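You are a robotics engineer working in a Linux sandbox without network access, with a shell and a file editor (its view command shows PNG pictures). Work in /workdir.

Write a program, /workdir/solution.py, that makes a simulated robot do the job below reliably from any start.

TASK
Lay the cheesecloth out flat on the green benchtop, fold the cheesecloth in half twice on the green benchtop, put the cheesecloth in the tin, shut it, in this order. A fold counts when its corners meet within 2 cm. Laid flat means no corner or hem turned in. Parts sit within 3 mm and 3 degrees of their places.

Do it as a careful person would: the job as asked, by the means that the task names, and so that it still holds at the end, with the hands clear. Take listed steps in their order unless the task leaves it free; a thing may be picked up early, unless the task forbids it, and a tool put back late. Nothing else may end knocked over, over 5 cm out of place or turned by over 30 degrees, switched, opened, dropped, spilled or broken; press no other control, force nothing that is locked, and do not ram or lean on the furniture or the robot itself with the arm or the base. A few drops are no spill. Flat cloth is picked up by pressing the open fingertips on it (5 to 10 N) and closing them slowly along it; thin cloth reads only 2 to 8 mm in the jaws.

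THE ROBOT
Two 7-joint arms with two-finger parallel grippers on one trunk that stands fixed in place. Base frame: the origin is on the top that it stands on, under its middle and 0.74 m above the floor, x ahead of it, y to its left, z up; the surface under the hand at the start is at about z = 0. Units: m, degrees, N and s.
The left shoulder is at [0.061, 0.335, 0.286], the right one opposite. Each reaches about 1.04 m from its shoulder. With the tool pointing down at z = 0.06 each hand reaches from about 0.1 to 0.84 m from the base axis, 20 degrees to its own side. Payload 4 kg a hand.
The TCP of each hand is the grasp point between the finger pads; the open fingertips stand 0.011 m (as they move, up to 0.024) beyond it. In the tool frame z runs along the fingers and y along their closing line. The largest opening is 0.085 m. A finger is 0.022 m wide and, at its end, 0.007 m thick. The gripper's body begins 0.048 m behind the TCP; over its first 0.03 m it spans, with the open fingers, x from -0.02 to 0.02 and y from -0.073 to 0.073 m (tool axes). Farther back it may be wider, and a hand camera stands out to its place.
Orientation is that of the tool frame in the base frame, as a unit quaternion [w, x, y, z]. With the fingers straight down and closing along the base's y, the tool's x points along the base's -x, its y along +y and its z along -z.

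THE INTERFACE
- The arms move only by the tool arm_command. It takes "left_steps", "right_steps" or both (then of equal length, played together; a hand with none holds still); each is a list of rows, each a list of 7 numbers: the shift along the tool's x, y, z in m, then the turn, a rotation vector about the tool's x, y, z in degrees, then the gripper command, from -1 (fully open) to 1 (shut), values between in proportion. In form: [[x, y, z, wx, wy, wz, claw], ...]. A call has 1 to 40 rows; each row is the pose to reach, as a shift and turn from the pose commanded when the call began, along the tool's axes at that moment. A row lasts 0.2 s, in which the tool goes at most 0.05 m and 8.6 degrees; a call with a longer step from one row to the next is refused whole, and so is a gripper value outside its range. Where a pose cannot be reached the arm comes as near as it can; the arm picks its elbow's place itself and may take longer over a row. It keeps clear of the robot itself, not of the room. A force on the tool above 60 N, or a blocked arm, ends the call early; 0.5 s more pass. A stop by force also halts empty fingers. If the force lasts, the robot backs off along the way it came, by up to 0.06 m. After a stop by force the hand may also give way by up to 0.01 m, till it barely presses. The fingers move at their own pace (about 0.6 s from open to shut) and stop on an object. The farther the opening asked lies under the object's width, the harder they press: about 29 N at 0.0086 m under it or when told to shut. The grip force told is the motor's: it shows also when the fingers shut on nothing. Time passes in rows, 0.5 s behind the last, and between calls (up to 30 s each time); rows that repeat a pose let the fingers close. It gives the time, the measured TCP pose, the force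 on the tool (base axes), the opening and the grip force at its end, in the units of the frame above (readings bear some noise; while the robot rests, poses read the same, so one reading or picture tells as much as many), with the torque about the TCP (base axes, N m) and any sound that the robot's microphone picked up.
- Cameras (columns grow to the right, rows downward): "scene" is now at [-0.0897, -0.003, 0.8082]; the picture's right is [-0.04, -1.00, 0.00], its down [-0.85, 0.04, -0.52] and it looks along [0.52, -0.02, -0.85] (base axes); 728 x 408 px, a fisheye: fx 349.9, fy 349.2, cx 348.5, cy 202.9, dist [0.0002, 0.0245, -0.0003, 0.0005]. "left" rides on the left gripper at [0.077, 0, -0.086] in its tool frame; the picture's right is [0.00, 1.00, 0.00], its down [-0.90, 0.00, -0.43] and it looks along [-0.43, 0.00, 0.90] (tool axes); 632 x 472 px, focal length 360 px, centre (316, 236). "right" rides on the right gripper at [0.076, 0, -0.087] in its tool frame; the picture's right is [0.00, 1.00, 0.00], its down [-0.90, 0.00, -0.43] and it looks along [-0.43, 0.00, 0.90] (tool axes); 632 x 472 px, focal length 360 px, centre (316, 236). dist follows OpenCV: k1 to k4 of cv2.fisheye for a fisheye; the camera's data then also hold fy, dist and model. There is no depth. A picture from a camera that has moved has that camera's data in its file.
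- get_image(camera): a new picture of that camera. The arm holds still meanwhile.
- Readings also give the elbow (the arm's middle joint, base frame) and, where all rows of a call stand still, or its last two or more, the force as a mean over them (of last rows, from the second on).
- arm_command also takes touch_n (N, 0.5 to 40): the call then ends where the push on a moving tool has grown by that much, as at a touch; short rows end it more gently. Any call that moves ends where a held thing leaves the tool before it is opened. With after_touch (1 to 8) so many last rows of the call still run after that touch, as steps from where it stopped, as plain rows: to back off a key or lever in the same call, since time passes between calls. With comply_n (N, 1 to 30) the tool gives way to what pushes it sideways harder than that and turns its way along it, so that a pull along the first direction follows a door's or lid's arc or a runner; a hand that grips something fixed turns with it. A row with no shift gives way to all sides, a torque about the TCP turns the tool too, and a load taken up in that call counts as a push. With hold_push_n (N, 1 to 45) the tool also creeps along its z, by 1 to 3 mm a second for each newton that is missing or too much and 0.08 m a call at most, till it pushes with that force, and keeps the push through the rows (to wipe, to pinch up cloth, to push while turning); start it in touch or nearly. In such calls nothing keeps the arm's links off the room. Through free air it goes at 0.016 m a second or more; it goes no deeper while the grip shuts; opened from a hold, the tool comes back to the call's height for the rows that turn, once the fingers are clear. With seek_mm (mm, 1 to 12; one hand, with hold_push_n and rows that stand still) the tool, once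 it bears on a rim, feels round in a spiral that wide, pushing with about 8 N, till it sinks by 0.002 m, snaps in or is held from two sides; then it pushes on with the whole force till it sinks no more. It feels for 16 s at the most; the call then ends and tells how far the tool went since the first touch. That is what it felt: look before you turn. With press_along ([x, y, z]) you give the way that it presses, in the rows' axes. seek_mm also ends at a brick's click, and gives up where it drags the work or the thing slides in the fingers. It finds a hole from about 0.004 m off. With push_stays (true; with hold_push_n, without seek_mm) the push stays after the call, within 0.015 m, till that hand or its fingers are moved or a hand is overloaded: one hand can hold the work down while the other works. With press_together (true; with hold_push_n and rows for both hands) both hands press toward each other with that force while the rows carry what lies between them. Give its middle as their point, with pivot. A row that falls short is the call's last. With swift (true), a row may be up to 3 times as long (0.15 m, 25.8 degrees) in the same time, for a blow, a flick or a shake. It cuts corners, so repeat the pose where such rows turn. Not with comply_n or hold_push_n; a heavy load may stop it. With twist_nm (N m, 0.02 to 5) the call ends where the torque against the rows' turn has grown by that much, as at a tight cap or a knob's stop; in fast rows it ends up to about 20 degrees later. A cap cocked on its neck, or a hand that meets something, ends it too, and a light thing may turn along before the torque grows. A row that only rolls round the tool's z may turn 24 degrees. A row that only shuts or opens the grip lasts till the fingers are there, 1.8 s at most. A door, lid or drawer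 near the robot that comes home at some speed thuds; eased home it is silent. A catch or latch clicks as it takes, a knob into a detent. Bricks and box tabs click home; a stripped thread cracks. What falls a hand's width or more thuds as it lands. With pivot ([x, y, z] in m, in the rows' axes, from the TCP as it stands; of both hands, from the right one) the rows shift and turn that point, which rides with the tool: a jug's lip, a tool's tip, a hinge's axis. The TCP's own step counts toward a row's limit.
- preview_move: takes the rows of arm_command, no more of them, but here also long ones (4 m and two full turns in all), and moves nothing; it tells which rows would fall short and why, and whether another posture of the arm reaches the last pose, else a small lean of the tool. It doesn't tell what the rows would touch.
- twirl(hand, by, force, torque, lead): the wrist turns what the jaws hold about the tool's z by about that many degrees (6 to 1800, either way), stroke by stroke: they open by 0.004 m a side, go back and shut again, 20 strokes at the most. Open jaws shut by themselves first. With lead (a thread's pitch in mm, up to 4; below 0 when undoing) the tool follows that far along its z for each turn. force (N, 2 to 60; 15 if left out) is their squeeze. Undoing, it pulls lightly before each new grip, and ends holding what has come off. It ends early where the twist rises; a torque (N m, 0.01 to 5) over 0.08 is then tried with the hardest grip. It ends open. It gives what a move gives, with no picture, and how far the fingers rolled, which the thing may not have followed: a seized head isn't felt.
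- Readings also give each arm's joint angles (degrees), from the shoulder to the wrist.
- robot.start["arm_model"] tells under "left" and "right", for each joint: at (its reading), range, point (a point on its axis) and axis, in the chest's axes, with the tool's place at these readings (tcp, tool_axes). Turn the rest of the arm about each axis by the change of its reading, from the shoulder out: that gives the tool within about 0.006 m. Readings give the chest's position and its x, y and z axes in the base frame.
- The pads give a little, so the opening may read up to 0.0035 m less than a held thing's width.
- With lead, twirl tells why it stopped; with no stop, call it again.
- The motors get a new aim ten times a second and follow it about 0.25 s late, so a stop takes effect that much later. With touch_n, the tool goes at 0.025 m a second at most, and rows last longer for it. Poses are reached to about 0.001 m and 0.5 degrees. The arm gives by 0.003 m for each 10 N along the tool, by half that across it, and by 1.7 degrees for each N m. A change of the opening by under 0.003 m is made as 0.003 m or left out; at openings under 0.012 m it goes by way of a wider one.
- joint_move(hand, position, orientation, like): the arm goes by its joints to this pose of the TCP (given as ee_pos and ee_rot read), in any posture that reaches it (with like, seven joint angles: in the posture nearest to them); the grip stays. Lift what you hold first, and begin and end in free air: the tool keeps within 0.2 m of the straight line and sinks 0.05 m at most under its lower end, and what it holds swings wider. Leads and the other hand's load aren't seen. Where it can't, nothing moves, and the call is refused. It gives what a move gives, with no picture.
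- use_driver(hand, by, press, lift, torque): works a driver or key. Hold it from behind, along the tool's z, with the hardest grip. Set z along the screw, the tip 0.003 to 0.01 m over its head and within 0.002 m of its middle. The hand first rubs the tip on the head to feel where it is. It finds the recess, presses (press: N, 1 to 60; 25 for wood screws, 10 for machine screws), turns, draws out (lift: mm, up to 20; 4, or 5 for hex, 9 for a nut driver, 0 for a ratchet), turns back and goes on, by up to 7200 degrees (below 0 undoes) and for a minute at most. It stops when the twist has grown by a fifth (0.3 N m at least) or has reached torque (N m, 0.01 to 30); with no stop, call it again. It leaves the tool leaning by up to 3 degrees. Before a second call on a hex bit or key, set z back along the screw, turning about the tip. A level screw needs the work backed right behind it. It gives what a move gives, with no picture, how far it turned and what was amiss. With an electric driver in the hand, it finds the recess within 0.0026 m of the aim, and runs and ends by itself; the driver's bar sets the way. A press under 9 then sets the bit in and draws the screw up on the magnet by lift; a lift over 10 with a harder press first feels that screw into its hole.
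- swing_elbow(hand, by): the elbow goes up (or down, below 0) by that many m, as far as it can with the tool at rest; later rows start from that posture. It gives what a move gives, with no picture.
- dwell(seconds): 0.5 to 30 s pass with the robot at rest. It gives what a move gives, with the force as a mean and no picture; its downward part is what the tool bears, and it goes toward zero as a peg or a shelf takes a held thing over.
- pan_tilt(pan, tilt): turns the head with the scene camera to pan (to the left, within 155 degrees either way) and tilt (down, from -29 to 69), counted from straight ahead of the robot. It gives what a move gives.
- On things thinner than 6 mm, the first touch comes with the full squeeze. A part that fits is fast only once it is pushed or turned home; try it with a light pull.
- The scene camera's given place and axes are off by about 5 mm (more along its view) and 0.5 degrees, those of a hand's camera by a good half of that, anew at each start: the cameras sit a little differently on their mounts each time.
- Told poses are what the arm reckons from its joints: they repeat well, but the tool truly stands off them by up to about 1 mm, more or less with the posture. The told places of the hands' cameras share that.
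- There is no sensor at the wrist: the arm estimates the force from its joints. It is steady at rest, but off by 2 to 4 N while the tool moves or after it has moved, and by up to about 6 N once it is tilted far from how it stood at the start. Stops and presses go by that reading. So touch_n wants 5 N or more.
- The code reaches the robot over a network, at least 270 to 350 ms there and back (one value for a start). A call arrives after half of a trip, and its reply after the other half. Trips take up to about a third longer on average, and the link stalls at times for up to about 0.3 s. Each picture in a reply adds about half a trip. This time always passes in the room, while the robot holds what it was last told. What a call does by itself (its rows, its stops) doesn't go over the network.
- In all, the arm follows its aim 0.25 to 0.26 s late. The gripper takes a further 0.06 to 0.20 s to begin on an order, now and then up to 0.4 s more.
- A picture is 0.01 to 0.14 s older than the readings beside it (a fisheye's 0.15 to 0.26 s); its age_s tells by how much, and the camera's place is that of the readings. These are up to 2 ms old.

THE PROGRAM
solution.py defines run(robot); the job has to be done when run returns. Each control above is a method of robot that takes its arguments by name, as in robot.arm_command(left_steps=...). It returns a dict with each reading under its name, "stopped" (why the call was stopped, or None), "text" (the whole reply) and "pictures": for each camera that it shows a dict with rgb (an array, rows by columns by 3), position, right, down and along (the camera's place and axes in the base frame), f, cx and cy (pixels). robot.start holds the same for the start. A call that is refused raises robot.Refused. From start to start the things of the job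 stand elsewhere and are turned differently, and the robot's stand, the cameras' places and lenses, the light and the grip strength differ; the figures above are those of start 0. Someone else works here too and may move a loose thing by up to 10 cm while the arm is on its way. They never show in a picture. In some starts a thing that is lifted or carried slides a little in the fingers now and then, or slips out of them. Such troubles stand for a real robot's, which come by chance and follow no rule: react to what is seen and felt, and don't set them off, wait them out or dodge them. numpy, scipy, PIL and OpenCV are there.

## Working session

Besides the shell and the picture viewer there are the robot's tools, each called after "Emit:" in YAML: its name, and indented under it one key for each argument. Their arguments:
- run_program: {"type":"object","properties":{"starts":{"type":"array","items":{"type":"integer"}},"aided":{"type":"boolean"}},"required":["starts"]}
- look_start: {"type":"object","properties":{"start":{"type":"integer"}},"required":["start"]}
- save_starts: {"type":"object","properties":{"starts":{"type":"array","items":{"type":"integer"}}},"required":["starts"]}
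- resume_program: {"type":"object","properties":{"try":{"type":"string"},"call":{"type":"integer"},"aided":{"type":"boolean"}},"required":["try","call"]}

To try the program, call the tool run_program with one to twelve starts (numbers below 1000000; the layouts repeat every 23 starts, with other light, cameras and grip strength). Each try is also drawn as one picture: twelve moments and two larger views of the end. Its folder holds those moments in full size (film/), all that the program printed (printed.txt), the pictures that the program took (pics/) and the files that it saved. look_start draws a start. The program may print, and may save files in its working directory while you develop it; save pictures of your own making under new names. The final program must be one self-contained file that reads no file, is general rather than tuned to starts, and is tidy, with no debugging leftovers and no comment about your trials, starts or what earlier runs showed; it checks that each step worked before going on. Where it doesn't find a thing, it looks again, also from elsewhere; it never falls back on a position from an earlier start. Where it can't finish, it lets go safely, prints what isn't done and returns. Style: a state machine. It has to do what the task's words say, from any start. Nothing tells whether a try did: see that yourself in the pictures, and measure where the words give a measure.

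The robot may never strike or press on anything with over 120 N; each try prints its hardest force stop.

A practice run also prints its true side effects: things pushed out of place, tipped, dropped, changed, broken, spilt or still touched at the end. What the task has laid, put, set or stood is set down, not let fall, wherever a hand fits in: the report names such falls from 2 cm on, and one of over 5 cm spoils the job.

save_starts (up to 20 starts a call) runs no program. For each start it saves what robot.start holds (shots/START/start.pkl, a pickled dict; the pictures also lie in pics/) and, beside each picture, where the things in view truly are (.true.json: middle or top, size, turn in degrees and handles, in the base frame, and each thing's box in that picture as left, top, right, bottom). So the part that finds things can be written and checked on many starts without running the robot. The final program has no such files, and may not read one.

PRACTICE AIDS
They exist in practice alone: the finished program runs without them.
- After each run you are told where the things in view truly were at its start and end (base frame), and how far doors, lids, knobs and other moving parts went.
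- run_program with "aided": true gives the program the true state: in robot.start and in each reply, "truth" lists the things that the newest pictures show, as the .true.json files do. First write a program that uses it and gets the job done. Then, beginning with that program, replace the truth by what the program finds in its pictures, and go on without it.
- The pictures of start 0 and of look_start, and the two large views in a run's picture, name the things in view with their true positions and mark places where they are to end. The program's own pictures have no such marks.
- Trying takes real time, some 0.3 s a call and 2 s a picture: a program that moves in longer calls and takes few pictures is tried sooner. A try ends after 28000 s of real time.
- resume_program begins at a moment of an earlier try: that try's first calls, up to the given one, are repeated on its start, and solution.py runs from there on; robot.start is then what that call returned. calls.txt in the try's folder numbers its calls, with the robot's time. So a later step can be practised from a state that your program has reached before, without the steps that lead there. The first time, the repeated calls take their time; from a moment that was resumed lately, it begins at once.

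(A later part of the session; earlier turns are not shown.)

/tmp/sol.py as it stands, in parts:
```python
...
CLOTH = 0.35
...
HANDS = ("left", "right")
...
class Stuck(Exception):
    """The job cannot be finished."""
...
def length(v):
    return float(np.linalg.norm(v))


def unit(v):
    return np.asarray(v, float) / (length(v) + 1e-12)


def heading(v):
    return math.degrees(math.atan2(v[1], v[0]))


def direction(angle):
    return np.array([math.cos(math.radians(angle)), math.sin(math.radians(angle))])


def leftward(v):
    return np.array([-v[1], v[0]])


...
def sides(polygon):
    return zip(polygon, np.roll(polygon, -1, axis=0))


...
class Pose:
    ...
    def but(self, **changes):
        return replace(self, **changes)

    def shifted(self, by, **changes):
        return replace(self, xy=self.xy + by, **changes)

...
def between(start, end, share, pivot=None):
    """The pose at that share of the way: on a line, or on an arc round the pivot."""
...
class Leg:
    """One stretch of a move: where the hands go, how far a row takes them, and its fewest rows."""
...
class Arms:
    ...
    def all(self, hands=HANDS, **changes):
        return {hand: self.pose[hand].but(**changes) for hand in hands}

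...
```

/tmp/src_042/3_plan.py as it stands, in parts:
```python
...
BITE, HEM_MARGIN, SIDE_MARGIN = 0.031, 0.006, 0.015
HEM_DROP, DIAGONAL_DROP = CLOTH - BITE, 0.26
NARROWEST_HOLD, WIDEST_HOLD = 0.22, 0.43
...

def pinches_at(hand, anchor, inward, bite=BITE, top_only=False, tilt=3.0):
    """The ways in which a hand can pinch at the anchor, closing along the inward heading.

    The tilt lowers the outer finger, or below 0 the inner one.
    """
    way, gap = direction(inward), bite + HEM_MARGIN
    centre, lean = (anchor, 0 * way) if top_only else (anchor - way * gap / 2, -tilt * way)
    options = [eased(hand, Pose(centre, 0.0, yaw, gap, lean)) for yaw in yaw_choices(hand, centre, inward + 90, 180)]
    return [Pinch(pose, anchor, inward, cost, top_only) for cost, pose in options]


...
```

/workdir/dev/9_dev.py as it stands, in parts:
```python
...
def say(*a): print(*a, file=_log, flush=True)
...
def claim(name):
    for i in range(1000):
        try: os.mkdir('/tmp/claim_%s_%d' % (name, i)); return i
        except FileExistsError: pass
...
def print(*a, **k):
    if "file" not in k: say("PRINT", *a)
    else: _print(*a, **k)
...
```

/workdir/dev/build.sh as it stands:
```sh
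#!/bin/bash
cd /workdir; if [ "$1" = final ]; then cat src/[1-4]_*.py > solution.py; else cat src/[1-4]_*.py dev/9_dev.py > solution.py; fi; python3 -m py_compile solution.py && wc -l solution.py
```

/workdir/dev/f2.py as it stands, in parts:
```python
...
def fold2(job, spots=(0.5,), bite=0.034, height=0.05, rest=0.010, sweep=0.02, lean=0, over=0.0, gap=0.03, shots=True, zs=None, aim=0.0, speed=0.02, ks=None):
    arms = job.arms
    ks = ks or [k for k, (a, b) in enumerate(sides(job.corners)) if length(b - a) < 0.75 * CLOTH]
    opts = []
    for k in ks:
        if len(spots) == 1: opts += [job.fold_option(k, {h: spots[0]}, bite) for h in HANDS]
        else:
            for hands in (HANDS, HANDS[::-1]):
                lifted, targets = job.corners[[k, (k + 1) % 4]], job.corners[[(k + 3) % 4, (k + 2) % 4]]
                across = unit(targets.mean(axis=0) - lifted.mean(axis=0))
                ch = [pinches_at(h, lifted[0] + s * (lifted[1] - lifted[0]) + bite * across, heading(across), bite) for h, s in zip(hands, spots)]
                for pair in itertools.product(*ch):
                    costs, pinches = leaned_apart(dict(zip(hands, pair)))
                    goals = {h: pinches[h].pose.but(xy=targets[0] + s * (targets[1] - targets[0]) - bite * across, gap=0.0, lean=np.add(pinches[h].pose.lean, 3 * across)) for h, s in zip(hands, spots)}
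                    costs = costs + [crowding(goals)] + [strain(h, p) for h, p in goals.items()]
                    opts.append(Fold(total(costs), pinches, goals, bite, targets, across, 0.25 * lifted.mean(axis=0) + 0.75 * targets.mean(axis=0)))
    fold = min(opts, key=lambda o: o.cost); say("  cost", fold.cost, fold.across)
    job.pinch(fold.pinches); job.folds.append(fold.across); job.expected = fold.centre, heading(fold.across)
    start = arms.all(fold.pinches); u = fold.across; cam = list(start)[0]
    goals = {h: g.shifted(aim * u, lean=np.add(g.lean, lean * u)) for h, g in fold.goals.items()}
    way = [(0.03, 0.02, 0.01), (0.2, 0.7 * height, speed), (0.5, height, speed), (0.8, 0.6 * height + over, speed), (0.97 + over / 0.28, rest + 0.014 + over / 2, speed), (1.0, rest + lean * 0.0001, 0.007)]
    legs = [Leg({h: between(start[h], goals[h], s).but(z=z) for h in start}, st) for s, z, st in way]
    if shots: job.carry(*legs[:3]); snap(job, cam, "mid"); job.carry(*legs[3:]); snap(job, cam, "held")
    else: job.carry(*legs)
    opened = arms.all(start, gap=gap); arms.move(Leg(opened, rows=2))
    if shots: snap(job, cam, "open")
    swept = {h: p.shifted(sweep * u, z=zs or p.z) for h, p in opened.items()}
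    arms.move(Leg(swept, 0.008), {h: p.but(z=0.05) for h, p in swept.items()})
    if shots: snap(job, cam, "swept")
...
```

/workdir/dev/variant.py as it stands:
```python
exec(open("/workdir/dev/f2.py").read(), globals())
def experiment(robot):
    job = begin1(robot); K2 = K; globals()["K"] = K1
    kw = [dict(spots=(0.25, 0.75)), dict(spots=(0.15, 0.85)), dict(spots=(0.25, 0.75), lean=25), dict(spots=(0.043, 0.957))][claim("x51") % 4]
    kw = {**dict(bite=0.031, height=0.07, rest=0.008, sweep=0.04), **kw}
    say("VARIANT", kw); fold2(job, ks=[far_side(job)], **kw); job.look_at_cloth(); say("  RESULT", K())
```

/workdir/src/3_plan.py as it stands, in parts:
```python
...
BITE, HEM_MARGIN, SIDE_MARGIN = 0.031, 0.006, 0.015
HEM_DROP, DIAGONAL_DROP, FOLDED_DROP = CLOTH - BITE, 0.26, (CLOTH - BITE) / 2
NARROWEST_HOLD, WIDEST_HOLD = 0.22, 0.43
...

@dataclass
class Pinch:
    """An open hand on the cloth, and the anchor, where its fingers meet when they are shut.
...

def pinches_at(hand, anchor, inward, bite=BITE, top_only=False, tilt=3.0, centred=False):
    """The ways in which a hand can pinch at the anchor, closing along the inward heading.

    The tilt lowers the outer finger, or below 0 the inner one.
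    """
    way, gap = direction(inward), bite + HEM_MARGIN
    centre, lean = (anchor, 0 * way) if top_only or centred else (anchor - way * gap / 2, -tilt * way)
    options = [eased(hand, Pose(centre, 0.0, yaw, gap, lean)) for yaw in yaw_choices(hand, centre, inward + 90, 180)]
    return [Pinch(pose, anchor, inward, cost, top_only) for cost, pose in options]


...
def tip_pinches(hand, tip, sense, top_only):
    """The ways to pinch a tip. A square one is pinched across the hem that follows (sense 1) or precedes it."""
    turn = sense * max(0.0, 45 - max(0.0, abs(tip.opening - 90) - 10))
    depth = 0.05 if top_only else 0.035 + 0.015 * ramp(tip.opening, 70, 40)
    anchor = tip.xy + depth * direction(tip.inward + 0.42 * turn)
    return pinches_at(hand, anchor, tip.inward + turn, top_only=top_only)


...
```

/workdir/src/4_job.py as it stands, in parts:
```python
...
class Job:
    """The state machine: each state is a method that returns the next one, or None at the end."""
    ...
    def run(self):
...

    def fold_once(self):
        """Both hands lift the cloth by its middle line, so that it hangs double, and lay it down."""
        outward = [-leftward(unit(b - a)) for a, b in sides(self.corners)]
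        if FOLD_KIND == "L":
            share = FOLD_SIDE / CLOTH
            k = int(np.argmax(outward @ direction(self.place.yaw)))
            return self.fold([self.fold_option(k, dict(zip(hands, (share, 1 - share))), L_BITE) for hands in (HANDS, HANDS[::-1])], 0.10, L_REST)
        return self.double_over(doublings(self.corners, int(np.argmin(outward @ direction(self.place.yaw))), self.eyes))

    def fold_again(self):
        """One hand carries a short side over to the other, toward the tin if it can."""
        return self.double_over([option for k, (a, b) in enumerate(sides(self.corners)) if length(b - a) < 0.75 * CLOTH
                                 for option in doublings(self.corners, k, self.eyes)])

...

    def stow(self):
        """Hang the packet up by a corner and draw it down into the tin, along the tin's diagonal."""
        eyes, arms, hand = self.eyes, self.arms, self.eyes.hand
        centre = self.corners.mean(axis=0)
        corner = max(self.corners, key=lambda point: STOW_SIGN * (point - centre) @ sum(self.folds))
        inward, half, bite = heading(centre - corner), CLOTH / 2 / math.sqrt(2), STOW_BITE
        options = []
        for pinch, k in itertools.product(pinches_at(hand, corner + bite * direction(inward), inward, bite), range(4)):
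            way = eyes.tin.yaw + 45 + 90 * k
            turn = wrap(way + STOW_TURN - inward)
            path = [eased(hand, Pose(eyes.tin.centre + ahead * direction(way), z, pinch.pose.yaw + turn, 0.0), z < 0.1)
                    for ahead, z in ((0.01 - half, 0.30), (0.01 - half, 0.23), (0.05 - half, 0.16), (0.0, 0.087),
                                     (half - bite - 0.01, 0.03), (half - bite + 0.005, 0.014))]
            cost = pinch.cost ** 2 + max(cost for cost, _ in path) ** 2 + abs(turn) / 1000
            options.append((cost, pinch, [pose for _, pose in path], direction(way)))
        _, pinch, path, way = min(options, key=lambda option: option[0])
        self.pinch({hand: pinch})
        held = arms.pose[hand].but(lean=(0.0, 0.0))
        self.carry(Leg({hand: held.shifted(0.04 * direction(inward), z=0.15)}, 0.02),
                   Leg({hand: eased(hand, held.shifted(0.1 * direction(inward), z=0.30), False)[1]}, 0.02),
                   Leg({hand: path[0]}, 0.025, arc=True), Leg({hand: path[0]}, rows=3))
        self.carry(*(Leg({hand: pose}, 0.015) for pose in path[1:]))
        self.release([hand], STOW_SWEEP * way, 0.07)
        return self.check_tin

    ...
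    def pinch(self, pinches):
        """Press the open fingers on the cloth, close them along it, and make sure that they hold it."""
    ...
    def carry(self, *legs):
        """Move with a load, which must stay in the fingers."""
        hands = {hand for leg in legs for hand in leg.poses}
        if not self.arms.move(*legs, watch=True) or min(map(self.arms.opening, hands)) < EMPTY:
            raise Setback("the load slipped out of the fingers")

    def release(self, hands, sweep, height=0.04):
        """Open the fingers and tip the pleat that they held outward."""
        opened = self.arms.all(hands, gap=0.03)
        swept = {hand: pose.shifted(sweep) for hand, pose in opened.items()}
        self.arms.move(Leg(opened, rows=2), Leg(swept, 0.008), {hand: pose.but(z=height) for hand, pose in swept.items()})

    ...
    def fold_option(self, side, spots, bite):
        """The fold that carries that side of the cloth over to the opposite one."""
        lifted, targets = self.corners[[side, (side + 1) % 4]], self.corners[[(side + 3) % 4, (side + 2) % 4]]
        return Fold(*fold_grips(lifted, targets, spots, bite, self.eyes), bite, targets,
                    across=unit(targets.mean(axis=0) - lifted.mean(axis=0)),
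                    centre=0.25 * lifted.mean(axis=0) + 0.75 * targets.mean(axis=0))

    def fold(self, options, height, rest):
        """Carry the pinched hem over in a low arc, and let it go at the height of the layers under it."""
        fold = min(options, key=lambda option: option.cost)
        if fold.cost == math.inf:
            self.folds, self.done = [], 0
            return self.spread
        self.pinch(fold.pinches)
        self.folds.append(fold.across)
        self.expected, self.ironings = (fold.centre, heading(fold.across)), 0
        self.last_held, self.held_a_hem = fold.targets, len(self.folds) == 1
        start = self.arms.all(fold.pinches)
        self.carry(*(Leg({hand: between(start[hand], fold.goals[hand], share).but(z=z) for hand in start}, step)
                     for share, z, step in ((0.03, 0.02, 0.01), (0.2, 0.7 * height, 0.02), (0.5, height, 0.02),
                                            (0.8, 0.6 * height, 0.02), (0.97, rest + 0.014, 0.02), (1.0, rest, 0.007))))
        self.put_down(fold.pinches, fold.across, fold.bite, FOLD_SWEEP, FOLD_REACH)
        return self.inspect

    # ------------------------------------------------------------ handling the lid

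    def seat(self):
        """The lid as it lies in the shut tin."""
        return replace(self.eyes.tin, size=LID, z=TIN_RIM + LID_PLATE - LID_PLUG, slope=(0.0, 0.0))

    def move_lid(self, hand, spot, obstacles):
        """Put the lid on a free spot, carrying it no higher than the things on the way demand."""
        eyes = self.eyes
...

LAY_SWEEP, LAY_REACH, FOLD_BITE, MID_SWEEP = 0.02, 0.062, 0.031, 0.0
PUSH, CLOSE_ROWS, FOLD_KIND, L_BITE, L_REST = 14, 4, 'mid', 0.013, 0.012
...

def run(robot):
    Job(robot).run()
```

```bash
cd /workdir; sed -i 's/ims=\[im\[130:-130,130:-130\]/ims=[im[CR:-CR,CR:-CR]/; s/rows=\[\]$/rows=[]; CR=int(sys.argv[4]) if len(sys.argv)>4 else 130/' dev/r.sh; dev/r.sh 51 54 280 60
```

```text
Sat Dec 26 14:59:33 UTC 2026
051_start17 VARIANT {'bite': 0.031, 'height': 0.07, 'rest': 0.008, 'sweep': 0.04, 'spots': (0.25, 0.75)} CRASH Traceback (most recent call last):
    self.arms.travel({**idle, **{hand: pose.but(z=0.065) for hand, pose in poses.items()}})
    ~~~~~~~~~~~~~~~~^^^^^^^^^^^^^^^^^^^^^^^^^^^^^^^^^^^^^^^^^^^^^^^^^^^^^^^^^^^^^^^^^^^^^^^
  File "solution.py", line 411, in travel
    raise Setback(f"the {hand} arm found no way to its pose")
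<run_path>.Setback: the left arm found no way to its pose

052_start17 VARIANT {'bite': 0.031, 'height': 0.07, 'rest': 0.008, 'sweep': 0.04, 'spots': (0.15, 0.85)} CRASH Traceback (most recent call last):
    self.arms.travel({**idle, **{hand: pose.but(z=0.065) for hand, pose in poses.items()}})
    ~~~~~~~~~~~~~~~~^^^^^^^^^^^^^^^^^^^^^^^^^^^^^^^^^^^^^^^^^^^^^^^^^^^^^^^^^^^^^^^^^^^^^^^
  File "solution.py", line 411, in travel
    raise Setback(f"the {hand} arm found no way to its pose")
<run_path>.Setback: the left arm found no way to its pose

053_start17 VARIANT {'bite': 0.031, 'height': 0.07, 'rest': 0.008, 'sweep': 0.04, 'spots': (0.25, 0.75), 'lean': 25} CRASH Traceback (most recent call last):
    self.arms.travel({**idle, **{hand: pose.but(z=0.065) for hand, pose in poses.items()}})
    ~~~~~~~~~~~~~~~~^^^^^^^^^^^^^^^^^^^^^^^^^^^^^^^^^^^^^^^^^^^^^^^^^^^^^^^^^^^^^^^^^^^^^^^
  File "solution.py", line 411, in travel
    raise Setback(f"the {hand} arm found no way to its pose")
<run_path>.Setback: the left arm found no way to its pose

054_start17 VARIANT {'bite': 0.031, 'height': 0.07, 'rest': 0.008, 'sweep': 0.04, 'spots': (0.043, 0.957)} CRASH Traceback (most recent call last):
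    self.arms.travel({**idle, **{hand: pose.but(z=0.065) for hand, pose in poses.items()}})
    ~~~~~~~~~~~~~~~~^^^^^^^^^^^^^^^^^^^^^^^^^^^^^^^^^^^^^^^^^^^^^^^^^^^^^^^^^^^^^^^^^^^^^^^
  File "solution.py", line 411, in travel
    raise Setback(f"the {hand} arm found no way to its pose")
<run_path>.Setback: the left arm found no way to its pose
Traceback (most recent call last):
  File "<stdin>", line 15, in <module>
ValueError: max() iterable argument is empty
```

View /tmp/m.png

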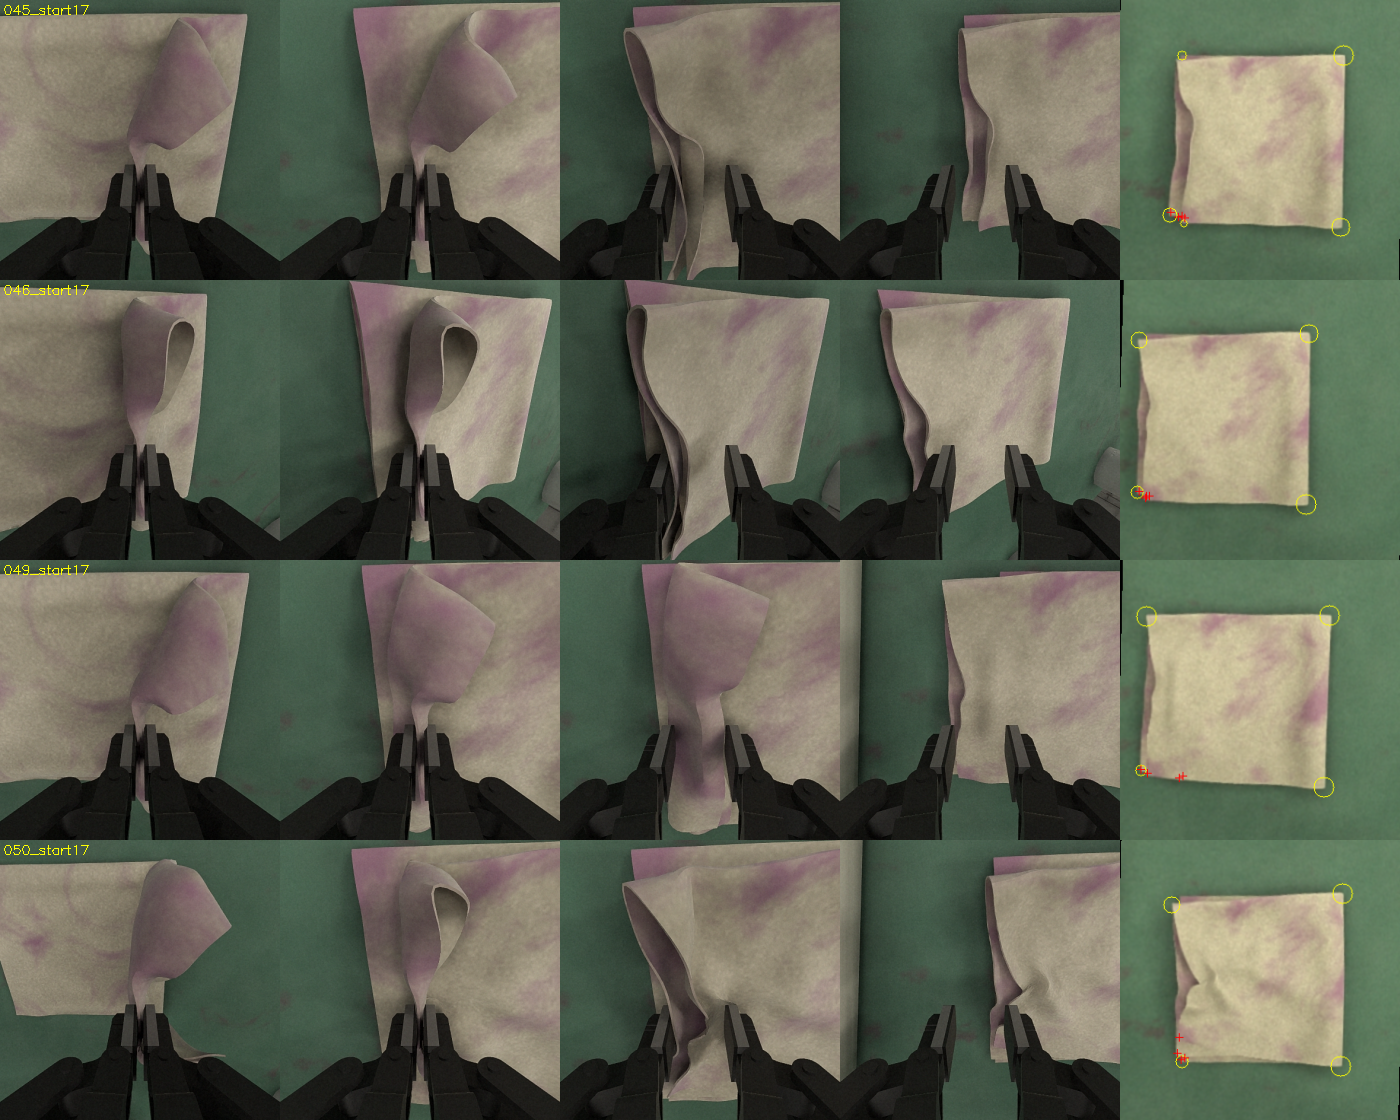

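```bash
cd /workdir; grep -v "^  File\|^    [a-z~]" runs/054_start17/log.txt | cut -c1-260 | head -20; grep -A4 "STATE fold_once" runs/044_start17/log.txt | cut -c1-200; grep "cost\|PINCH" runs/04[78]_start17/log.txt
```

```text
    #1 get_image {'camera': 'left'}
  SHAPE area 0.1263 whole True sides [0.3567, 0.3534, 0.357, 0.3538] blunt [0.004, 0.004, 0.002, 0.002] wavy 0.0034 creases 0 corners [[0.232, 0.097], [0.23, -0.26], [0.583, -0.258], [0.586, 0.099]]
  TRUE {"own_corners": [[0.234, -0.256, 0.001], [0.237, 0.092, 0.003], [0.583, 0.098, 0.012], [0.58, -0.256, 0.012]], "lies_open": 0.99, "top_z": 0.013}
VARIANT {'bite': 0.031, 'height': 0.07, 'rest': 0.008, 'sweep': 0.04, 'spots': (0.043, 0.957)}
  cost inf [-0.99998415 -0.00563515]
  PINCH [('left', [0.552, -0.243], -180, -270, [3.0, 20.0], 0.73, False), ('right', [0.555, 0.083], -180, -270, [3.0, 0.0], 0.0, False)]
    #2 t=190.1 rows=18  stopped in row 14 (left hand): the arm was blocked (arm near the other ('l', [0.501, -0.189, 0.245], [-0.0, 1.0, -2.0], 0.0376, [44, 47, -4]) ('r', [0.6, -0.145, 0.182], [-2.0, -1.0, -0.0], 0.0372, [-3, 52, -50]) left hand out of reach,
    REFUSED joint_move left it found no way there; nothing moved
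    REFUSED joint_move right it found no way there; nothing moved
    REFUSED joint_move left it found no way there; nothing moved
    REFUSED joint_move right it found no way there; nothing moved
CRASH Traceback (most recent call last):
         ~~~~~~~~~~~~~~~~~~~~~~~~~~~~~~~~~~~~~~~~~~~~~~~~~~~^^^^^
<run_path>.Setback: the left arm found no way to its pose

END t=190.1 real=12 {"own_corners": [[0.234, -0.256, 0.001], [0.237, 0.092, 0.003], [0.583, 0.098, 0.012], [0.58, -0.256, 0.012]], "lies_open": 0.99, "top_z": 0.013} {'name': 'blue tin lid', 'centre': [0.435, -0.463, 0.022], 'size': [0.248, 0.248, 0.043], 'yaw
STATE fold_once t=181.2 real=326
  PINCH [('right', [0.57, -0.244], -180, -270, [3.0, 0.0], 0.0, False), ('left', [0.573, 0.083], -180, -270, [3.0, 0.0], 0.0, False)]
    #68 t=186.2 rows=15   ('l', [0.584, 0.082, 0.154], [-1.0, -1.0, 0.0], 0.0188, [21, 46, -8]) ('r', [0.58, -0.242, 0.154], [-1.0, -2.0, -2.0], 0.0192, [29, 42, 36])
    #69 t=187.5 rows=2   ('l', [0.584, 0.083, 0.088], [0.0, 1.0, -0.0], 0.0188, [21, 50, -7]) ('r', [0.582, -0.245, 0.089], [-1.0, -1.0, -1.0], 0.0192, [27, 47, 33])
    #70 t=190.8 rows=2 {'touch_n': 14}  ('l', [0.584, 0.083, 0.03], [-1.0, 0.0, -0.0], 0.0188, [22, 55, -6]) ('r', [0.58, -0.244, 0.029], [-1.0, 0.0, 1.0], 0.0192, [27, 52, 31])
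runs/047_start17/log.txt:  cost inf [0.02335044 0.99972731]
runs/047_start17/log.txt:  PINCH [('left', [0.266, -0.227], 89, -361, [-0.0, -3.0], 0.0, False), ('right', [0.354, -0.229], 89, -181, [-0.0, -3.0], 0.0, False)]
runs/048_start17/log.txt:  cost inf [0.02359666 0.9997216 ]
runs/048_start17/log.txt:  PINCH [('left', [0.24, -0.226], 89, -361, [10.0, -3.0], 0.15, False), ('right', [0.381, -0.229], 89, -181, [-0.0, -3.0], 0.0, False)]
```

```bash
cd /workdir; python3 - <<'EOF'
p='/workdir/dev/f2.py'; s=open(p).read()
a=s.index("        if len(spots) == 1:"); b=s.index("    fold = min(opts")
s=s[:a]+"        opts += [job.fold_option(k, dict(zip(hands, spots)), bite) for hands in (HANDS, HANDS[::-1])]\n"+s[b:]
s=s.replace('say("  cost", fold.cost, fold.across)','say("  cost", fold.cost, fold.across); assert fold.cost < 9')
open(p,'w').write(s)
EOF
sed -i 's/x51/x55/' dev/variant.py
```

```text
(no output)
```

Emit:
resume_program:
  try: "044_start17"
  call: 67
  aided: true

```text
start 17: the program ran to its end; ended at 219 s after 18 calls; force stops 0; side effects: none; picture: runs/055_start17/film.png
truly, at the start (base frame, m): cheesecloth middle [0.475, 0.004, 0.021], its own corners [[0.417, -0.078, 0.001], [0.409, 0.041, 0.001], [0.44, 0.112, 0.049], [0.567, -0.079, 0.001]], 28% lying open; green benchtop top [0.28, -0.05, 0.0], turned -90.0 degrees; cloth tin top [0.368, 0.315, 0.004], turned -106.0 degrees; tin middle [0.368, 0.315, 0.023], turned -106.0 degrees; blue tin lid middle [0.429, -0.434, 0.022], turned 63.0 degrees
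truly, at the end (base frame, m): cheesecloth middle [0.326, -0.08, 0.003], its own corners [[0.233, -0.255, 0.001], [0.24, 0.094, 0.003], [0.306, 0.039, 0.006], [0.317, -0.176, 0.002]], 51% lying open; green benchtop top [0.28, -0.05, 0.0], turned -90.0 degrees; cloth tin top [0.368, 0.315, 0.004], turned -106.0 degrees; tin middle [0.368, 0.315, 0.023], turned -106.0 degrees; blue tin lid middle [0.435, -0.463, 0.022], turned 90.0 degrees
```

Emit:
resume_program:
  try: "044_start17"
  call: 67
  aided: true

```text
start 17: the program ran to its end; ended at 227 s after 21 calls; force stops 0; side effects: none; picture: runs/056_start17/film.png
truly, at the start (base frame, m): cheesecloth middle [0.475, 0.004, 0.021], its own corners [[0.417, -0.078, 0.001], [0.409, 0.041, 0.001], [0.44, 0.112, 0.049], [0.567, -0.079, 0.001]], 28% lying open; green benchtop top [0.28, -0.05, 0.0], turned -90.0 degrees; cloth tin top [0.368, 0.315, 0.004], turned -106.0 degrees; tin middle [0.368, 0.315, 0.023], turned -106.0 degrees; blue tin lid middle [0.429, -0.434, 0.022], turned 63.0 degrees
truly, at the end (base frame, m): cheesecloth middle [0.324, -0.082, 0.003], its own corners [[0.226, -0.254, 0.001], [0.24, 0.094, 0.003], [0.248, 0.095, 0.004], [0.246, -0.257, 0.005]], 52% lying open; green benchtop top [0.28, -0.05, 0.0], turned -90.0 degrees; cloth tin top [0.368, 0.315, 0.004], turned -106.0 degrees; tin middle [0.368, 0.315, 0.023], turned -106.0 degrees; blue tin lid middle [0.435, -0.463, 0.022], turned 90.0 degrees
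```

```bash
cd /workdir; dev/r.sh 55 56 280 60
```

```text
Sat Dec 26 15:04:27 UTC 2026
055_start17 VARIANT {'bite': 0.031, 'height': 0.07, 'rest': 0.008, 'sweep': 0.04, 'spots': (0.25, 0.75)}
    mid K175 [-161,-69] z[1,15] K148 [-134,61] z[3,21]
    held K115 [-84,-79] z[1,2] K87 [-67,56] z[3,6]
    open K115 [-84,-79] z[1,2] K86 [-67,55] z[3,7]
    swept K115 [-84,-79] z[1,2] K85 [-66,55] z[3,6]
    RESULT K115 [-84,-79] z[1,2] K85 [-66,55] z[3,6]
056_start17 VARIANT {'bite': 0.031, 'height': 0.07, 'rest': 0.008, 'sweep': 0.04, 'spots': (0.15, 0.85)}
    mid K181 [-159,-4] z[1,89] K178 [-162,-4] z[3,79]
    held K35 [-25,-2] z[1,26] K21 [-12,0] z[3,21]
    open K18 [-18,-1] z[1,3] K8 [-8,-1] z[3,4]
    swept K20 [-20,3] z[1,5] K8 [-8,-1] z[3,4]
    RESULT K20 [-20,3] z[1,5] K8 [-8,-1] z[3,4]
```

View /tmp/m.png

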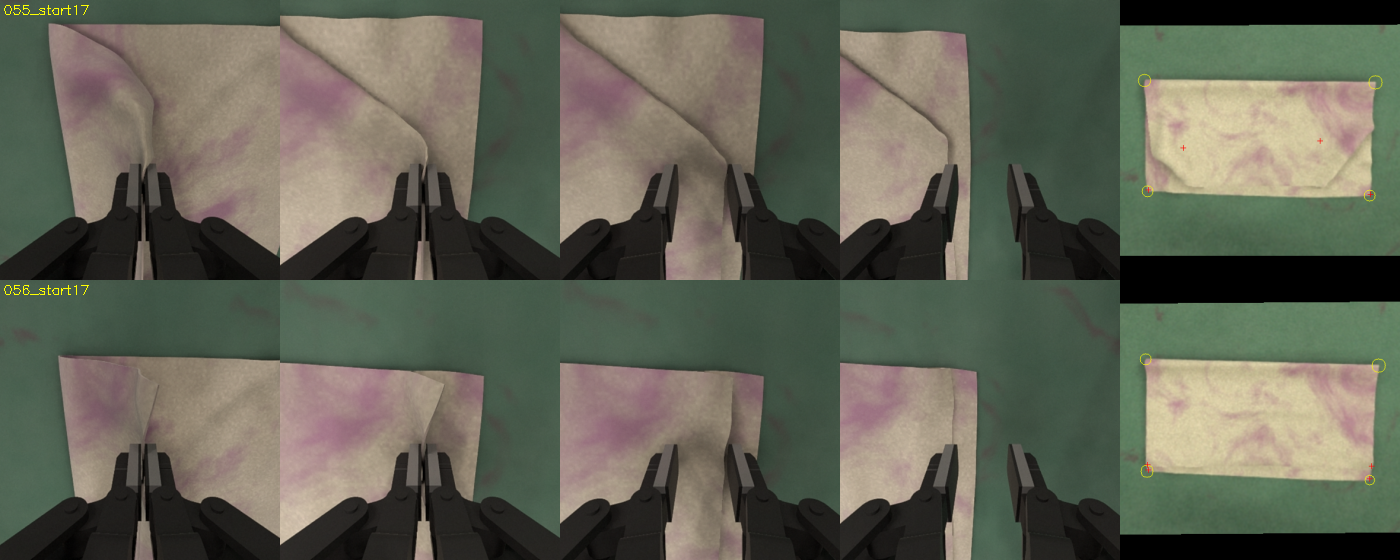

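```bash
cd /workdir; cat > dev/f1.py <<'EOF'
import sys,glob,re,json,numpy as np
for d in sorted(sum([glob.glob('/workdir/runs/%s_*'%r) for r in sys.argv[1:]],[])):
    L=open(d+'/log.txt').read().split('\n'); true=lambda l: np.array(json.loads(l[l.index('{'):])['own_corners'])*1000
    for i,l in enumerate(L):
        if l.startswith('STATE fold_once'):
            j=next((k for k in range(i+1,len(L)) if L[k].startswith('STATE')),len(L)); blk=L[i-1:j]
            if not any('PINCH' in x for x in blk) or any("'mid'" in x for x in blk): continue
            b=true([x for x in L[:i] if x.startswith('  TRUE')][-1]); nx=[x for x in L[j:] if x.startswith('  TRUE')]
            hp=[k for k,x in enumerate(blk) if 'hold_push_n' in x]
            op=re.findall(r"\], ([\d.e-]+), \[",blk[hp[1]+1]) if len(hp)>1 else None
            far=np.argsort(-b[:,0])[:2]; far=far[np.argsort(b[far,1])]; out=''
            if nx and not any('PRINT' in x for x in blk):
                a=true(nx[0])
                for f in far:
                    n=min(((f+1)%4,(f+3)%4),key=lambda k:b[k,0]); u=(b[n]-b[f])[:2]; u/=np.linalg.norm(u); e=(a[f]-a[n])[:2]
                    out+=' [%d %d z%d/%d moved %d]'%(e@u,e@[-u[1],u[0]],a[f,2],a[n,2],np.linalg.norm((a[n]-b[n])[:2]))
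            print(d.split('/')[-1],*[x.split('fold_once')[1].replace("'",'').replace(' ','') for x in blk if 'VARY' in x],'curl',b[far,2].astype(int),'open',op,out,*[x[17:] for x in blk if 'PRINT' in x])
EOF
python3 dev/f1.py 043 044; sed -n '/STATE fold_once/,/STATE inspect/p' runs/044_start17/log.txt | cut -c1-200 | head -12
```

```text
043_start0 {FOLD_BITE:0.031,MID_SWEEP:0.02} curl [4 1] open ['0.0024', '0.0019']  [-8 -4 z1/2 moved 162] [-4 -8 z3/2 moved 159]
043_start0 {FOLD_BITE:0.031,MID_SWEEP:0.02} curl [7 5] open ['0.0024', '0.0024']  [0 1 z1/8 moved 167] [-2 -2 z1/1 moved 165]
043_start1 {FOLD_BITE:0.019,MID_SWEEP:0.02} curl [5 1] open ['0.0', '0.0016']  the fingers closed on nothing
043_start1 {FOLD_BITE:0.031,MID_SWEEP:0.02} curl [11 14] open ['0.0', '0.0023']  the fingers closed on nothing
043_start1 {FOLD_BITE:0.031,MID_SWEEP:0} curl [9 6] open ['0.0', '0.0']  the fingers closed on nothing
043_start11 {FOLD_BITE:0.031,MID_SWEEP:0} curl [12 12] open ['0.0025', '0.0025']  [-32 -1 z1/1 moved 160] [-28 -4 z1/1 moved 161]
043_start11 {FOLD_BITE:0.019,MID_SWEEP:0} curl [1 1] open ['0.0', '0.0']  the fingers closed on nothing
043_start11 {FOLD_BITE:0.019,MID_SWEEP:0} curl [ 1 10] open ['0.0015', '0.0015']  [-4 -11 z1/2 moved 181] [-31 -7 z1/1 moved 154]
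043_start12 {FOLD_BITE:0.019,MID_SWEEP:0.02} curl [7 9] open ['0.0', '0.0008']  the fingers closed on nothing
043_start12 {FOLD_BITE:0.019,MID_SWEEP:0} curl [7 2] open ['0.0', '0.0']  the fingers closed on nothing
043_start12 {FOLD_BITE:0.019,MID_SWEEP:0.02} curl [7 2] open ['0.0025', '0.0']  the fingers closed on nothing
043_start13 {FOLD_BITE:0.019,MID_SWEEP:0} curl [12  1] open ['0.0015', '0.0']  the fingers closed on nothing
043_start13 {FOLD_BITE:0.031,MID_SWEEP:0} curl [15  6] open ['0.0024', '0.0024']  [-1 0 z1/5 moved 160] [-5 -7 z1/11 moved 149]
043_start15 {FOLD_BITE:0.019,MID_SWEEP:0} curl [12 12] open ['0.0', '0.0']  the fingers closed on nothing
043_start15 {FOLD_BITE:0.031,MID_SWEEP:0.02} curl [12 12] open ['0.0023', '0.0']  the fingers closed on nothing
043_start16 {FOLD_BITE:0.031,MID_SWEEP:0} curl [10 15] open ['0.003', '0.003']  [-4 8 z1/1 moved 161] [-5 10 z1/2 moved 123]
043_start16 {FOLD_BITE:0.031,MID_SWEEP:0} curl [16 10] open ['0.0022', '0.003']  [-2 0 z1/2 moved 184] [-4 -3 z1/15 moved 188]
043_start17 {FOLD_BITE:0.031,MID_SWEEP:0} curl [12 12] open ['0.0024', '0.0024']  [-30 -3 z1/1 moved 164] [-32 -7 z1/1 moved 165]
043_start17 {FOLD_BITE:0.019,MID_SWEEP:0} curl [11 12] open ['0.002', '0.0']  the fingers closed on nothing  enough. Not done: fold it once, fold it again, put it in the tin, shut the tin.
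043_start3 {FOLD_BITE:0.019,MID_SWEEP:0} curl [13 11] open ['0.0023', '0.0']  the fingers closed on nothing
043_start3 {FOLD_BITE:0.031,MID_SWEEP:0} curl [ 3 11] open ['0.0023', '0.0023']  [-4 2 z1/1 moved 135] [-3 5 z1/1 moved 164]
043_start4 {FOLD_BITE:0.019,MID_SWEEP:0.02} curl [11 11] open ['0.0', '0.0']  the fingers closed on nothing
043_start4 {FOLD_BITE:0.031,MID_SWEEP:0} curl [11 11] open ['0.0025', '0.0']  the fingers closed on nothing
043_start4 {FOLD_BITE:0.019,MID_SWEEP:0} curl [14 15] open ['0.0025', '0.0']  the fingers closed on nothing
043_start6 {FOLD_BITE:0.031,MID_SWEEP:0} curl [13 11] open ['0.0', '0.0024']  the fingers closed on nothing
043_start6 {FOLD_BITE:0.031,MID_SWEEP:0.02} curl [13 11] open ['0.0024', '0.0024']  [-31 1 z1/6 moved 163] [-35 -5 z1/1 moved 169]
043_start6 {FOLD_BITE:0.031,MID_SWEEP:0.02} curl [15 11] open ['0.0', '0.0024']  the fingers closed on nothing
044_start1 {FOLD_KIND:L,FOLD_BITE:0.031,CLOSE_ROWS:8,FOLD_REACH:0} curl [13 11] open ['0.0016', '0.0005']  the fingers closed on nothing
044_start1 {FOLD_KIND:L,FOLD_BITE:0.031,CLOSE_ROWS:4,FOLD_REACH:0} curl [11 11] open ['0.0016', '0.0016']  [0 -2 z2/1 moved 3] [1 -4 z3/1 moved 2]
044_start17 {FOLD_KIND:L,FOLD_BITE:0.031,CLOSE_ROWS:8,FOLD_REACH:0} curl [12 12] open ['0.0016', '0.0016']  [-3 0 z3/1 moved 8] [1 -4 z4/2 moved 4]
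044_start18 {FOLD_KIND:L,FOLD_BITE:0.031,CLOSE_ROWS:4,FOLD_REACH:0} curl [12  7] open ['0.0015', '0.0015']  [-22 0 z8/8 moved 5] [-18 1 z17/1 moved 10]
044_start18 {FOLD_KIND:L,FOLD_BITE:0.031,CLOSE_ROWS:8,FOLD_REACH:0} curl [13  1] open ['0.0015', '0.0']  the fingers closed on nothing  enough. Not done: fold it once, fold it again, put it in the tin, shut the tin.
044_start20 {FOLD_KIND:L,FOLD_BITE:0.031,CLOSE_ROWS:8,FOLD_REACH:0} curl [13 12] open ['0.0012', '0.0']  the fingers closed on nothing
044_start20 {FOLD_KIND:L,FOLD_BITE:0.044,CLOSE_ROWS:8,FOLD_REACH:0} curl [9 8] open ['0.0021', '0.0016']  [-13 -6 z12/3 moved 14] [-21 3 z14/5 moved 1]
044_start9 {FOLD_KIND:L,FOLD_BITE:0.044,CLOSE_ROWS:4,FOLD_REACH:0} curl [14 12] open ['0.0017', '0.002']  [2 -3 z2/1 moved 6] [4 -1 z5/3 moved 3]
STATE fold_once t=181.2 real=326
  PINCH [('right', [0.57, -0.244], -180, -270, [3.0, 0.0], 0.0, False), ('left', [0.573, 0.083], -180, -270, [3.0, 0.0], 0.0, False)]
    #68 t=186.2 rows=15   ('l', [0.584, 0.082, 0.154], [-1.0, -1.0, 0.0], 0.0188, [21, 46, -8]) ('r', [0.58, -0.242, 0.154], [-1.0, -2.0, -2.0], 0.0192, [29, 42, 36])
    #69 t=187.5 rows=2   ('l', [0.584, 0.083, 0.088], [0.0, 1.0, -0.0], 0.0188, [21, 50, -7]) ('r', [0.582, -0.245, 0.089], [-1.0, -1.0, -1.0], 0.0192, [27, 47, 33])
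    #70 t=190.8 rows=2 {'touch_n': 14}  ('l', [0.584, 0.083, 0.03], [-1.0, 0.0, -0.0], 0.0188, [22, 55, -6]) ('r', [0.58, -0.244, 0.029], [-1.0, 0.0, 1.0], 0.0192, [27, 52, 31])
    #71 t=192.5 rows=4 {'hold_push_n': 14}  ('l', [0.584, 0.082, 0.024], [-4.0, 4.0, 15.0], 0.0192, [22, 56, -6]) ('r', [0.581, -0.244, 0.024], [-3.0, -1.0, 13.0], 0.02, [26, 53, 31])
    #72 t=195.3 rows=9 {'hold_push_n': 14}  ('l', [0.577, 0.082, 0.025], [2.0, 2.0, 13.0], 0.0016, [22, 55, -6]) ('r', [0.575, -0.244, 0.025], [1.0, 0.0, 13.0], 0.0016, [27, 52, 30])
    #73 t=197.1 rows=1   ('l', [0.574, 0.083, 0.036], [0.0, 1.0, -1.0], 0.0016, [22, 54, -6]) ('r', [0.57, -0.244, 0.036], [-0.0, -1.0, -2.0], 0.0016, [27, 51, 31])
    #74 t=203.1 rows=25   ('l', [0.245, 0.082, 0.035], [1.0, 2.0, -0.0], 0.0016, [50, 32, -4]) ('r', [0.243, -0.235, 0.034], [-1.0, 0.0, 0.0], 0.0016, [76, 38, 40])
  HELD {"own_corners": [[0.226, -0.256, 0.001], [0.233, 0.092, 0.003], [0.245, 0.096, 0.022], [0.243, -0.25, 0.028]], "lies_open": 0.51, "top_z": 0.028}
    #75 t=206.3 rows=6   ('l', [0.224, 0.082, 0.063], [0.0, 1.0, -1.0], 0.0296, [53, 26, -5]) ('r', [0.223, -0.235, 0.062], [-0.0, 0.0, 0.0], 0.0296, [85, 33, 47])
STATE inspect t=206.3 real=379
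```

```bash
cd /workdir; ls runs/056_start17/pics | grep png | tr '\n' ' '; echo; grep -A12 PINCH runs/05[56]_start17/log.txt | grep "rows=1 " | cut -c1-200;  grep -A12 PINCH runs/04[569]_start17/log.txt | grep "rows=1 " | cut -c1-200; grep -n "force" runs/044_start18/log.txt | cut -c1-330 | head -3; grep -B6 "a force\|60 N" runs/044_start18/log.txt | cut -c1-220 | head -12
```

```text
091_left.png 092_left.png 101_right.png 104_right.png 106_right.png 108_right.png 115_left.png 
runs/055_start17/log.txt-    #7 t=195.9 rows=1   ('l', [0.555, 0.008, 0.035], [0.0, -0.0, -1.0], 0.0024, [44, 57, 24]) ('r', [0.553, -0.168, 0.035], [-1.0, 0.0, -1.0], 0.0016, [35, 51, 30])
runs/056_start17/log.txt-    #7 t=197.1 rows=1   ('l', [0.555, 0.045, 0.035], [0.0, 1.0, -2.0], 0.0016, [25, 54, -8]) ('r', [0.554, -0.205, 0.035], [-1.0, -0.0, -3.0], 0.002, [31, 50, 30])
runs/045_start17/log.txt-    #8 t=237.3 rows=1   ('l', [0.311, -0.228, 0.034], [0.0, 0.0, -2.0], 0.0044, [69, 58, 6])
runs/046_start17/log.txt-    #8 t=237.3 rows=1   ('l', [0.31, -0.229, 0.035], [1.0, 0.0, -1.0], 0.0044, [69, 58, 6])
runs/049_start17/log.txt-    #8 t=237.3 rows=1   ('l', [0.31, -0.228, 0.034], [1.0, 0.0, -1.0], 0.0044, [69, 58, 6])
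50:    #40 t=119.3 rows=25 {'touch_n': 6} stopped in row 12 (left hand): the force on the tool changed by as muc ('l', [0.115, 0.108, 0.395], [-0.0, -4.0, -1.0], 0.0027, [4, -15, -51]) ('r', [0.116, -0.188, 0.394], [2.0, 3.0, -1.0], 0.0021, [40, -18, -15])
71:    #55 t=158.0 rows=5 {'hold_push_n': 14} stopped in row 4 (left hand): the force on the tool passed its limit a ('l', [0.318, 0.168, 0.026], [0.0, 1.0, 2.0], 0.0024, [28, 33, -8]) ('r', [0.307, -0.156, 0.025], [-1.0, 1.0, 2.0], 0.0027, [38, 32, 2])
75:    #59 t=166.0 rows=14 {'touch_n': 6} stopped in row 4 (left hand): the force on the tool changed by as much ('l', [0.115, 0.125, 0.394], [1.0, -2.0, -1.0], 0.0024, [20, -17, -36]) ('r', [0.116, -0.2, 0.392], [1.0, 3.0, -1.0], 0.0027, [47, -13, -13])
```

```bash
cd /workdir; cat runs/044_start18/printed.txt | tail -5; ls runs/044_start18 | tr '\n' ' '; sed -n 66,72p runs/044_start18/log.txt | cut -c1-250; grep -l "passed its limit" runs/04*/log.txt
```

```text
c01.pkl c02.pkl c03.pkl c04.pkl c05.pkl c06.pkl c07.pkl c08.pkl calls.txt film film.png log.txt pics printed.txt solution.py v01_cloth.png v02_cloth.png v03_cloth.png v04_cloth.png v05_cloth.png v06_cloth.png v07_cloth.png v08_cloth.png     #50 t=147.5 rows=14   ('l', [0.311, 0.169, 0.154], [1.0, -1.0, -0.0], 0.0372, [14, 12, -23]) ('r', [0.298, -0.156, 0.153], [0.0, 0.0, 0.0], 0.0372, [6, 14, -38])
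    #51 joint_move {'hand': 'right', 'position': [0.298, -0.156, 0.154], 'orientation': [0.019, 0.707, 0.707, 0.019], 'like': [38.061, 10.471, 0.0, 128.658, 0.0, 38.546, 51.918]}
    #52 t=151.5 rows=2   ('l', [0.312, 0.168, 0.089], [2.0, 2.0, -0.0], 0.0372, [20, 22, -18]) ('r', [0.298, -0.155, 0.088], [-0.0, -0.0, -0.0], 0.0372, [38, 20, 0])
    #53 t=154.7 rows=2 {'touch_n': 14}  ('l', [0.312, 0.168, 0.03], [-0.0, 0.0, 0.0], 0.0372, [29, 32, -7]) ('r', [0.298, -0.156, 0.03], [-1.0, 1.0, -2.0], 0.0372, [39, 31, 2])
    #54 t=156.4 rows=4 {'hold_push_n': 14}  ('l', [0.312, 0.168, 0.024], [-1.0, 2.0, 14.0], 0.0384, [30, 33, -6]) ('r', [0.298, -0.156, 0.023], [-3.0, -1.0, 14.0], 0.0384, [38, 32, 1])
    #55 t=158.0 rows=5 {'hold_push_n': 14} stopped in row 4 (left hand): the force on the tool passed its limit a ('l', [0.318, 0.168, 0.026], [0.0, 1.0, 2.0], 0.0024, [28, 33, -8]) ('r', [0.307, -0.156, 0.025], [-1.0, 1.0, 2.0], 0.0027, [38, 32, 2])
    #56 t=159.1 rows=1   ('l', [0.318, 0.168, 0.045], [2.0, -1.0, -2.0], 0.0024, [25, 29, -11]) ('r', [0.308, -0.156, 0.044], [2.0, -1.0, -2.0], 0.0027, [37, 28, 1])
runs/044_start18/log.txt
```

```bash
cd /workdir; cp -r src /tmp/src_044; python3 - <<'EOF'
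p='/workdir/src/4_job.py'; s=open(p).read()
a=s.index("    def fold_once(self):"); b=s.index("    def stow(self):")
s=s[:a]+'''    def fold_once(self):
        """Both hands carry the far hem over to the near one."""
        far = int(np.argmax([-leftward(unit(b - a)) @ direction(self.place.yaw) for a, b in sides(self.corners)]))
        return self.fold([self.fold_option(far, dict(zip(hands, (F1_SPOT, 1 - F1_SPOT))), F1_BITE)
                          for hands in (HANDS, HANDS[::-1])], F1_HEIGHT, F1_REST, F1_SWEEP)

    def fold_again(self):
        """One hand carries a short side over to the other."""
        return self.fold([self.fold_option(k, {hand: F2_SPOT if (b - a) @ self.folds[0] < 0 else 1 - F2_SPOT}, F2_BITE)
                          for k, (a, b) in enumerate(sides(self.corners)) if length(b - a) < 0.75 * CLOTH
                          for hand in HANDS], F2_HEIGHT, F2_REST, F2_SWEEP)

'''+s[b:]
a=s.index("    def fold(self, options"); b=s.index("    # ------------------------------------------------------------ handling the lid")
s=s[:a]+'''    def fold(self, options, height, rest, sweep):
        """Carry the pinched hem over in a low arc, and let it go at the height of the layers under it."""
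        fold = min(options, key=lambda option: option.cost)
        if fold.cost == math.inf:
            self.folds, self.done = [], 0
            return self.spread
        self.pinch(fold.pinches)
        self.folds.append(fold.across)
        self.expected, self.ironings = (fold.centre, heading(fold.across)), 0
        self.last_held, self.held_a_hem = fold.targets, len(self.folds) == 1
        start = self.arms.all(fold.pinches)
        goals = {hand: goal.shifted((fold.bite - (F1_AIM if len(self.folds) == 1 else fold.bite)) * fold.across) for hand, goal in fold.goals.items()}
        self.carry(*(Leg({hand: between(start[hand], goals[hand], share).but(z=z) for hand in start}, step)
                     for share, z, step in ((0.03, 0.02, 0.01), (0.2, 0.7 * height, 0.02), (0.5, height, 0.02),
                                            (0.8, 0.6 * height, 0.02), (0.97, rest + 0.014, 0.02), (1.0, rest, 0.007))))
        self.release(fold.pinches, sweep * fold.across)
        return self.inspect

'''+s[b:]
a=s.index("LAY_SWEEP, LAY_REACH, FOLD_BITE"); b=s.index("def run(robot)")
s=s[:a]+'''LAY_SWEEP, LAY_REACH, PUSH, CLOSE_ROWS = 0.02, 0.062, 14, 4
F1_SPOT, F1_BITE, F1_HEIGHT, F1_REST, F1_SWEEP, F1_AIM = 0.045, 0.022, 0.10, 0.010, 0.03, 0.016
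F2_SPOT, F2_BITE, F2_HEIGHT, F2_REST, F2_SWEEP = 0.5, 0.034, 0.06, 0.011, 0.04
STOW_SIGN, STOW_BITE, STOW_TURN, STOW_SWEEP = 1, 0.05, 180, 0.035


'''+s[b:]
open(p,'w').write(s)
p='/workdir/src/3_plan.py'; s=open(p).read()
a=s.index("@dataclass\nclass Doubling"); b=s.index("@dataclass\nclass Fold")
s=s[:a]+s[b:]
s=s.replace("HEM_DROP, DIAGONAL_DROP, FOLDED_DROP = CLOTH - BITE, 0.26, (CLOTH - BITE) / 2","HEM_DROP, DIAGONAL_DROP = CLOTH - BITE, 0.26")
s=s.replace(", tilt=3.0, centred=False)",", tilt=3.0)").replace("if top_only or centred else","if top_only else")
open(p,'w').write(s)
EOF
cat > dev/variant.py <<'EOF'
import random
_rng = random.Random()
def _vary(name, **choices):
    old = getattr(Job, name)
    def new(self, *a, **k):
        picked = {n: _rng.choice(c) for n, c in choices.items()}
        keep = {n: globals()[n] for n in picked}
        globals().update(picked); say("  VARY", name, picked)
        try: return old(self, *a, **k)
        finally: globals().update(keep)
    new.__name__ = name; setattr(Job, name, new)
_k = claim("b57")
_vary("fold_once", F1_BITE=[[0.022, 0.031][_k % 2]], F1_SPOT=[[0.045, 0.1][_k // 2 % 2]])
_vary("fold_again", F2_SPOT=[0.5], F2_SWEEP=[0.04])
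_vary("stow", STOW_BITE=[0.04, 0.05])
def bring_lid(self): raise Stuck("enough")
Job.bring_lid = bring_lid
_inspect = Job.inspect
def inspect(self):
    if time.time() - T0 > 900: raise Stuck("enough")
    return _inspect(self)
Job.inspect = inspect
EOF
dev/build.sh
```

```text
1756 solution.py
```

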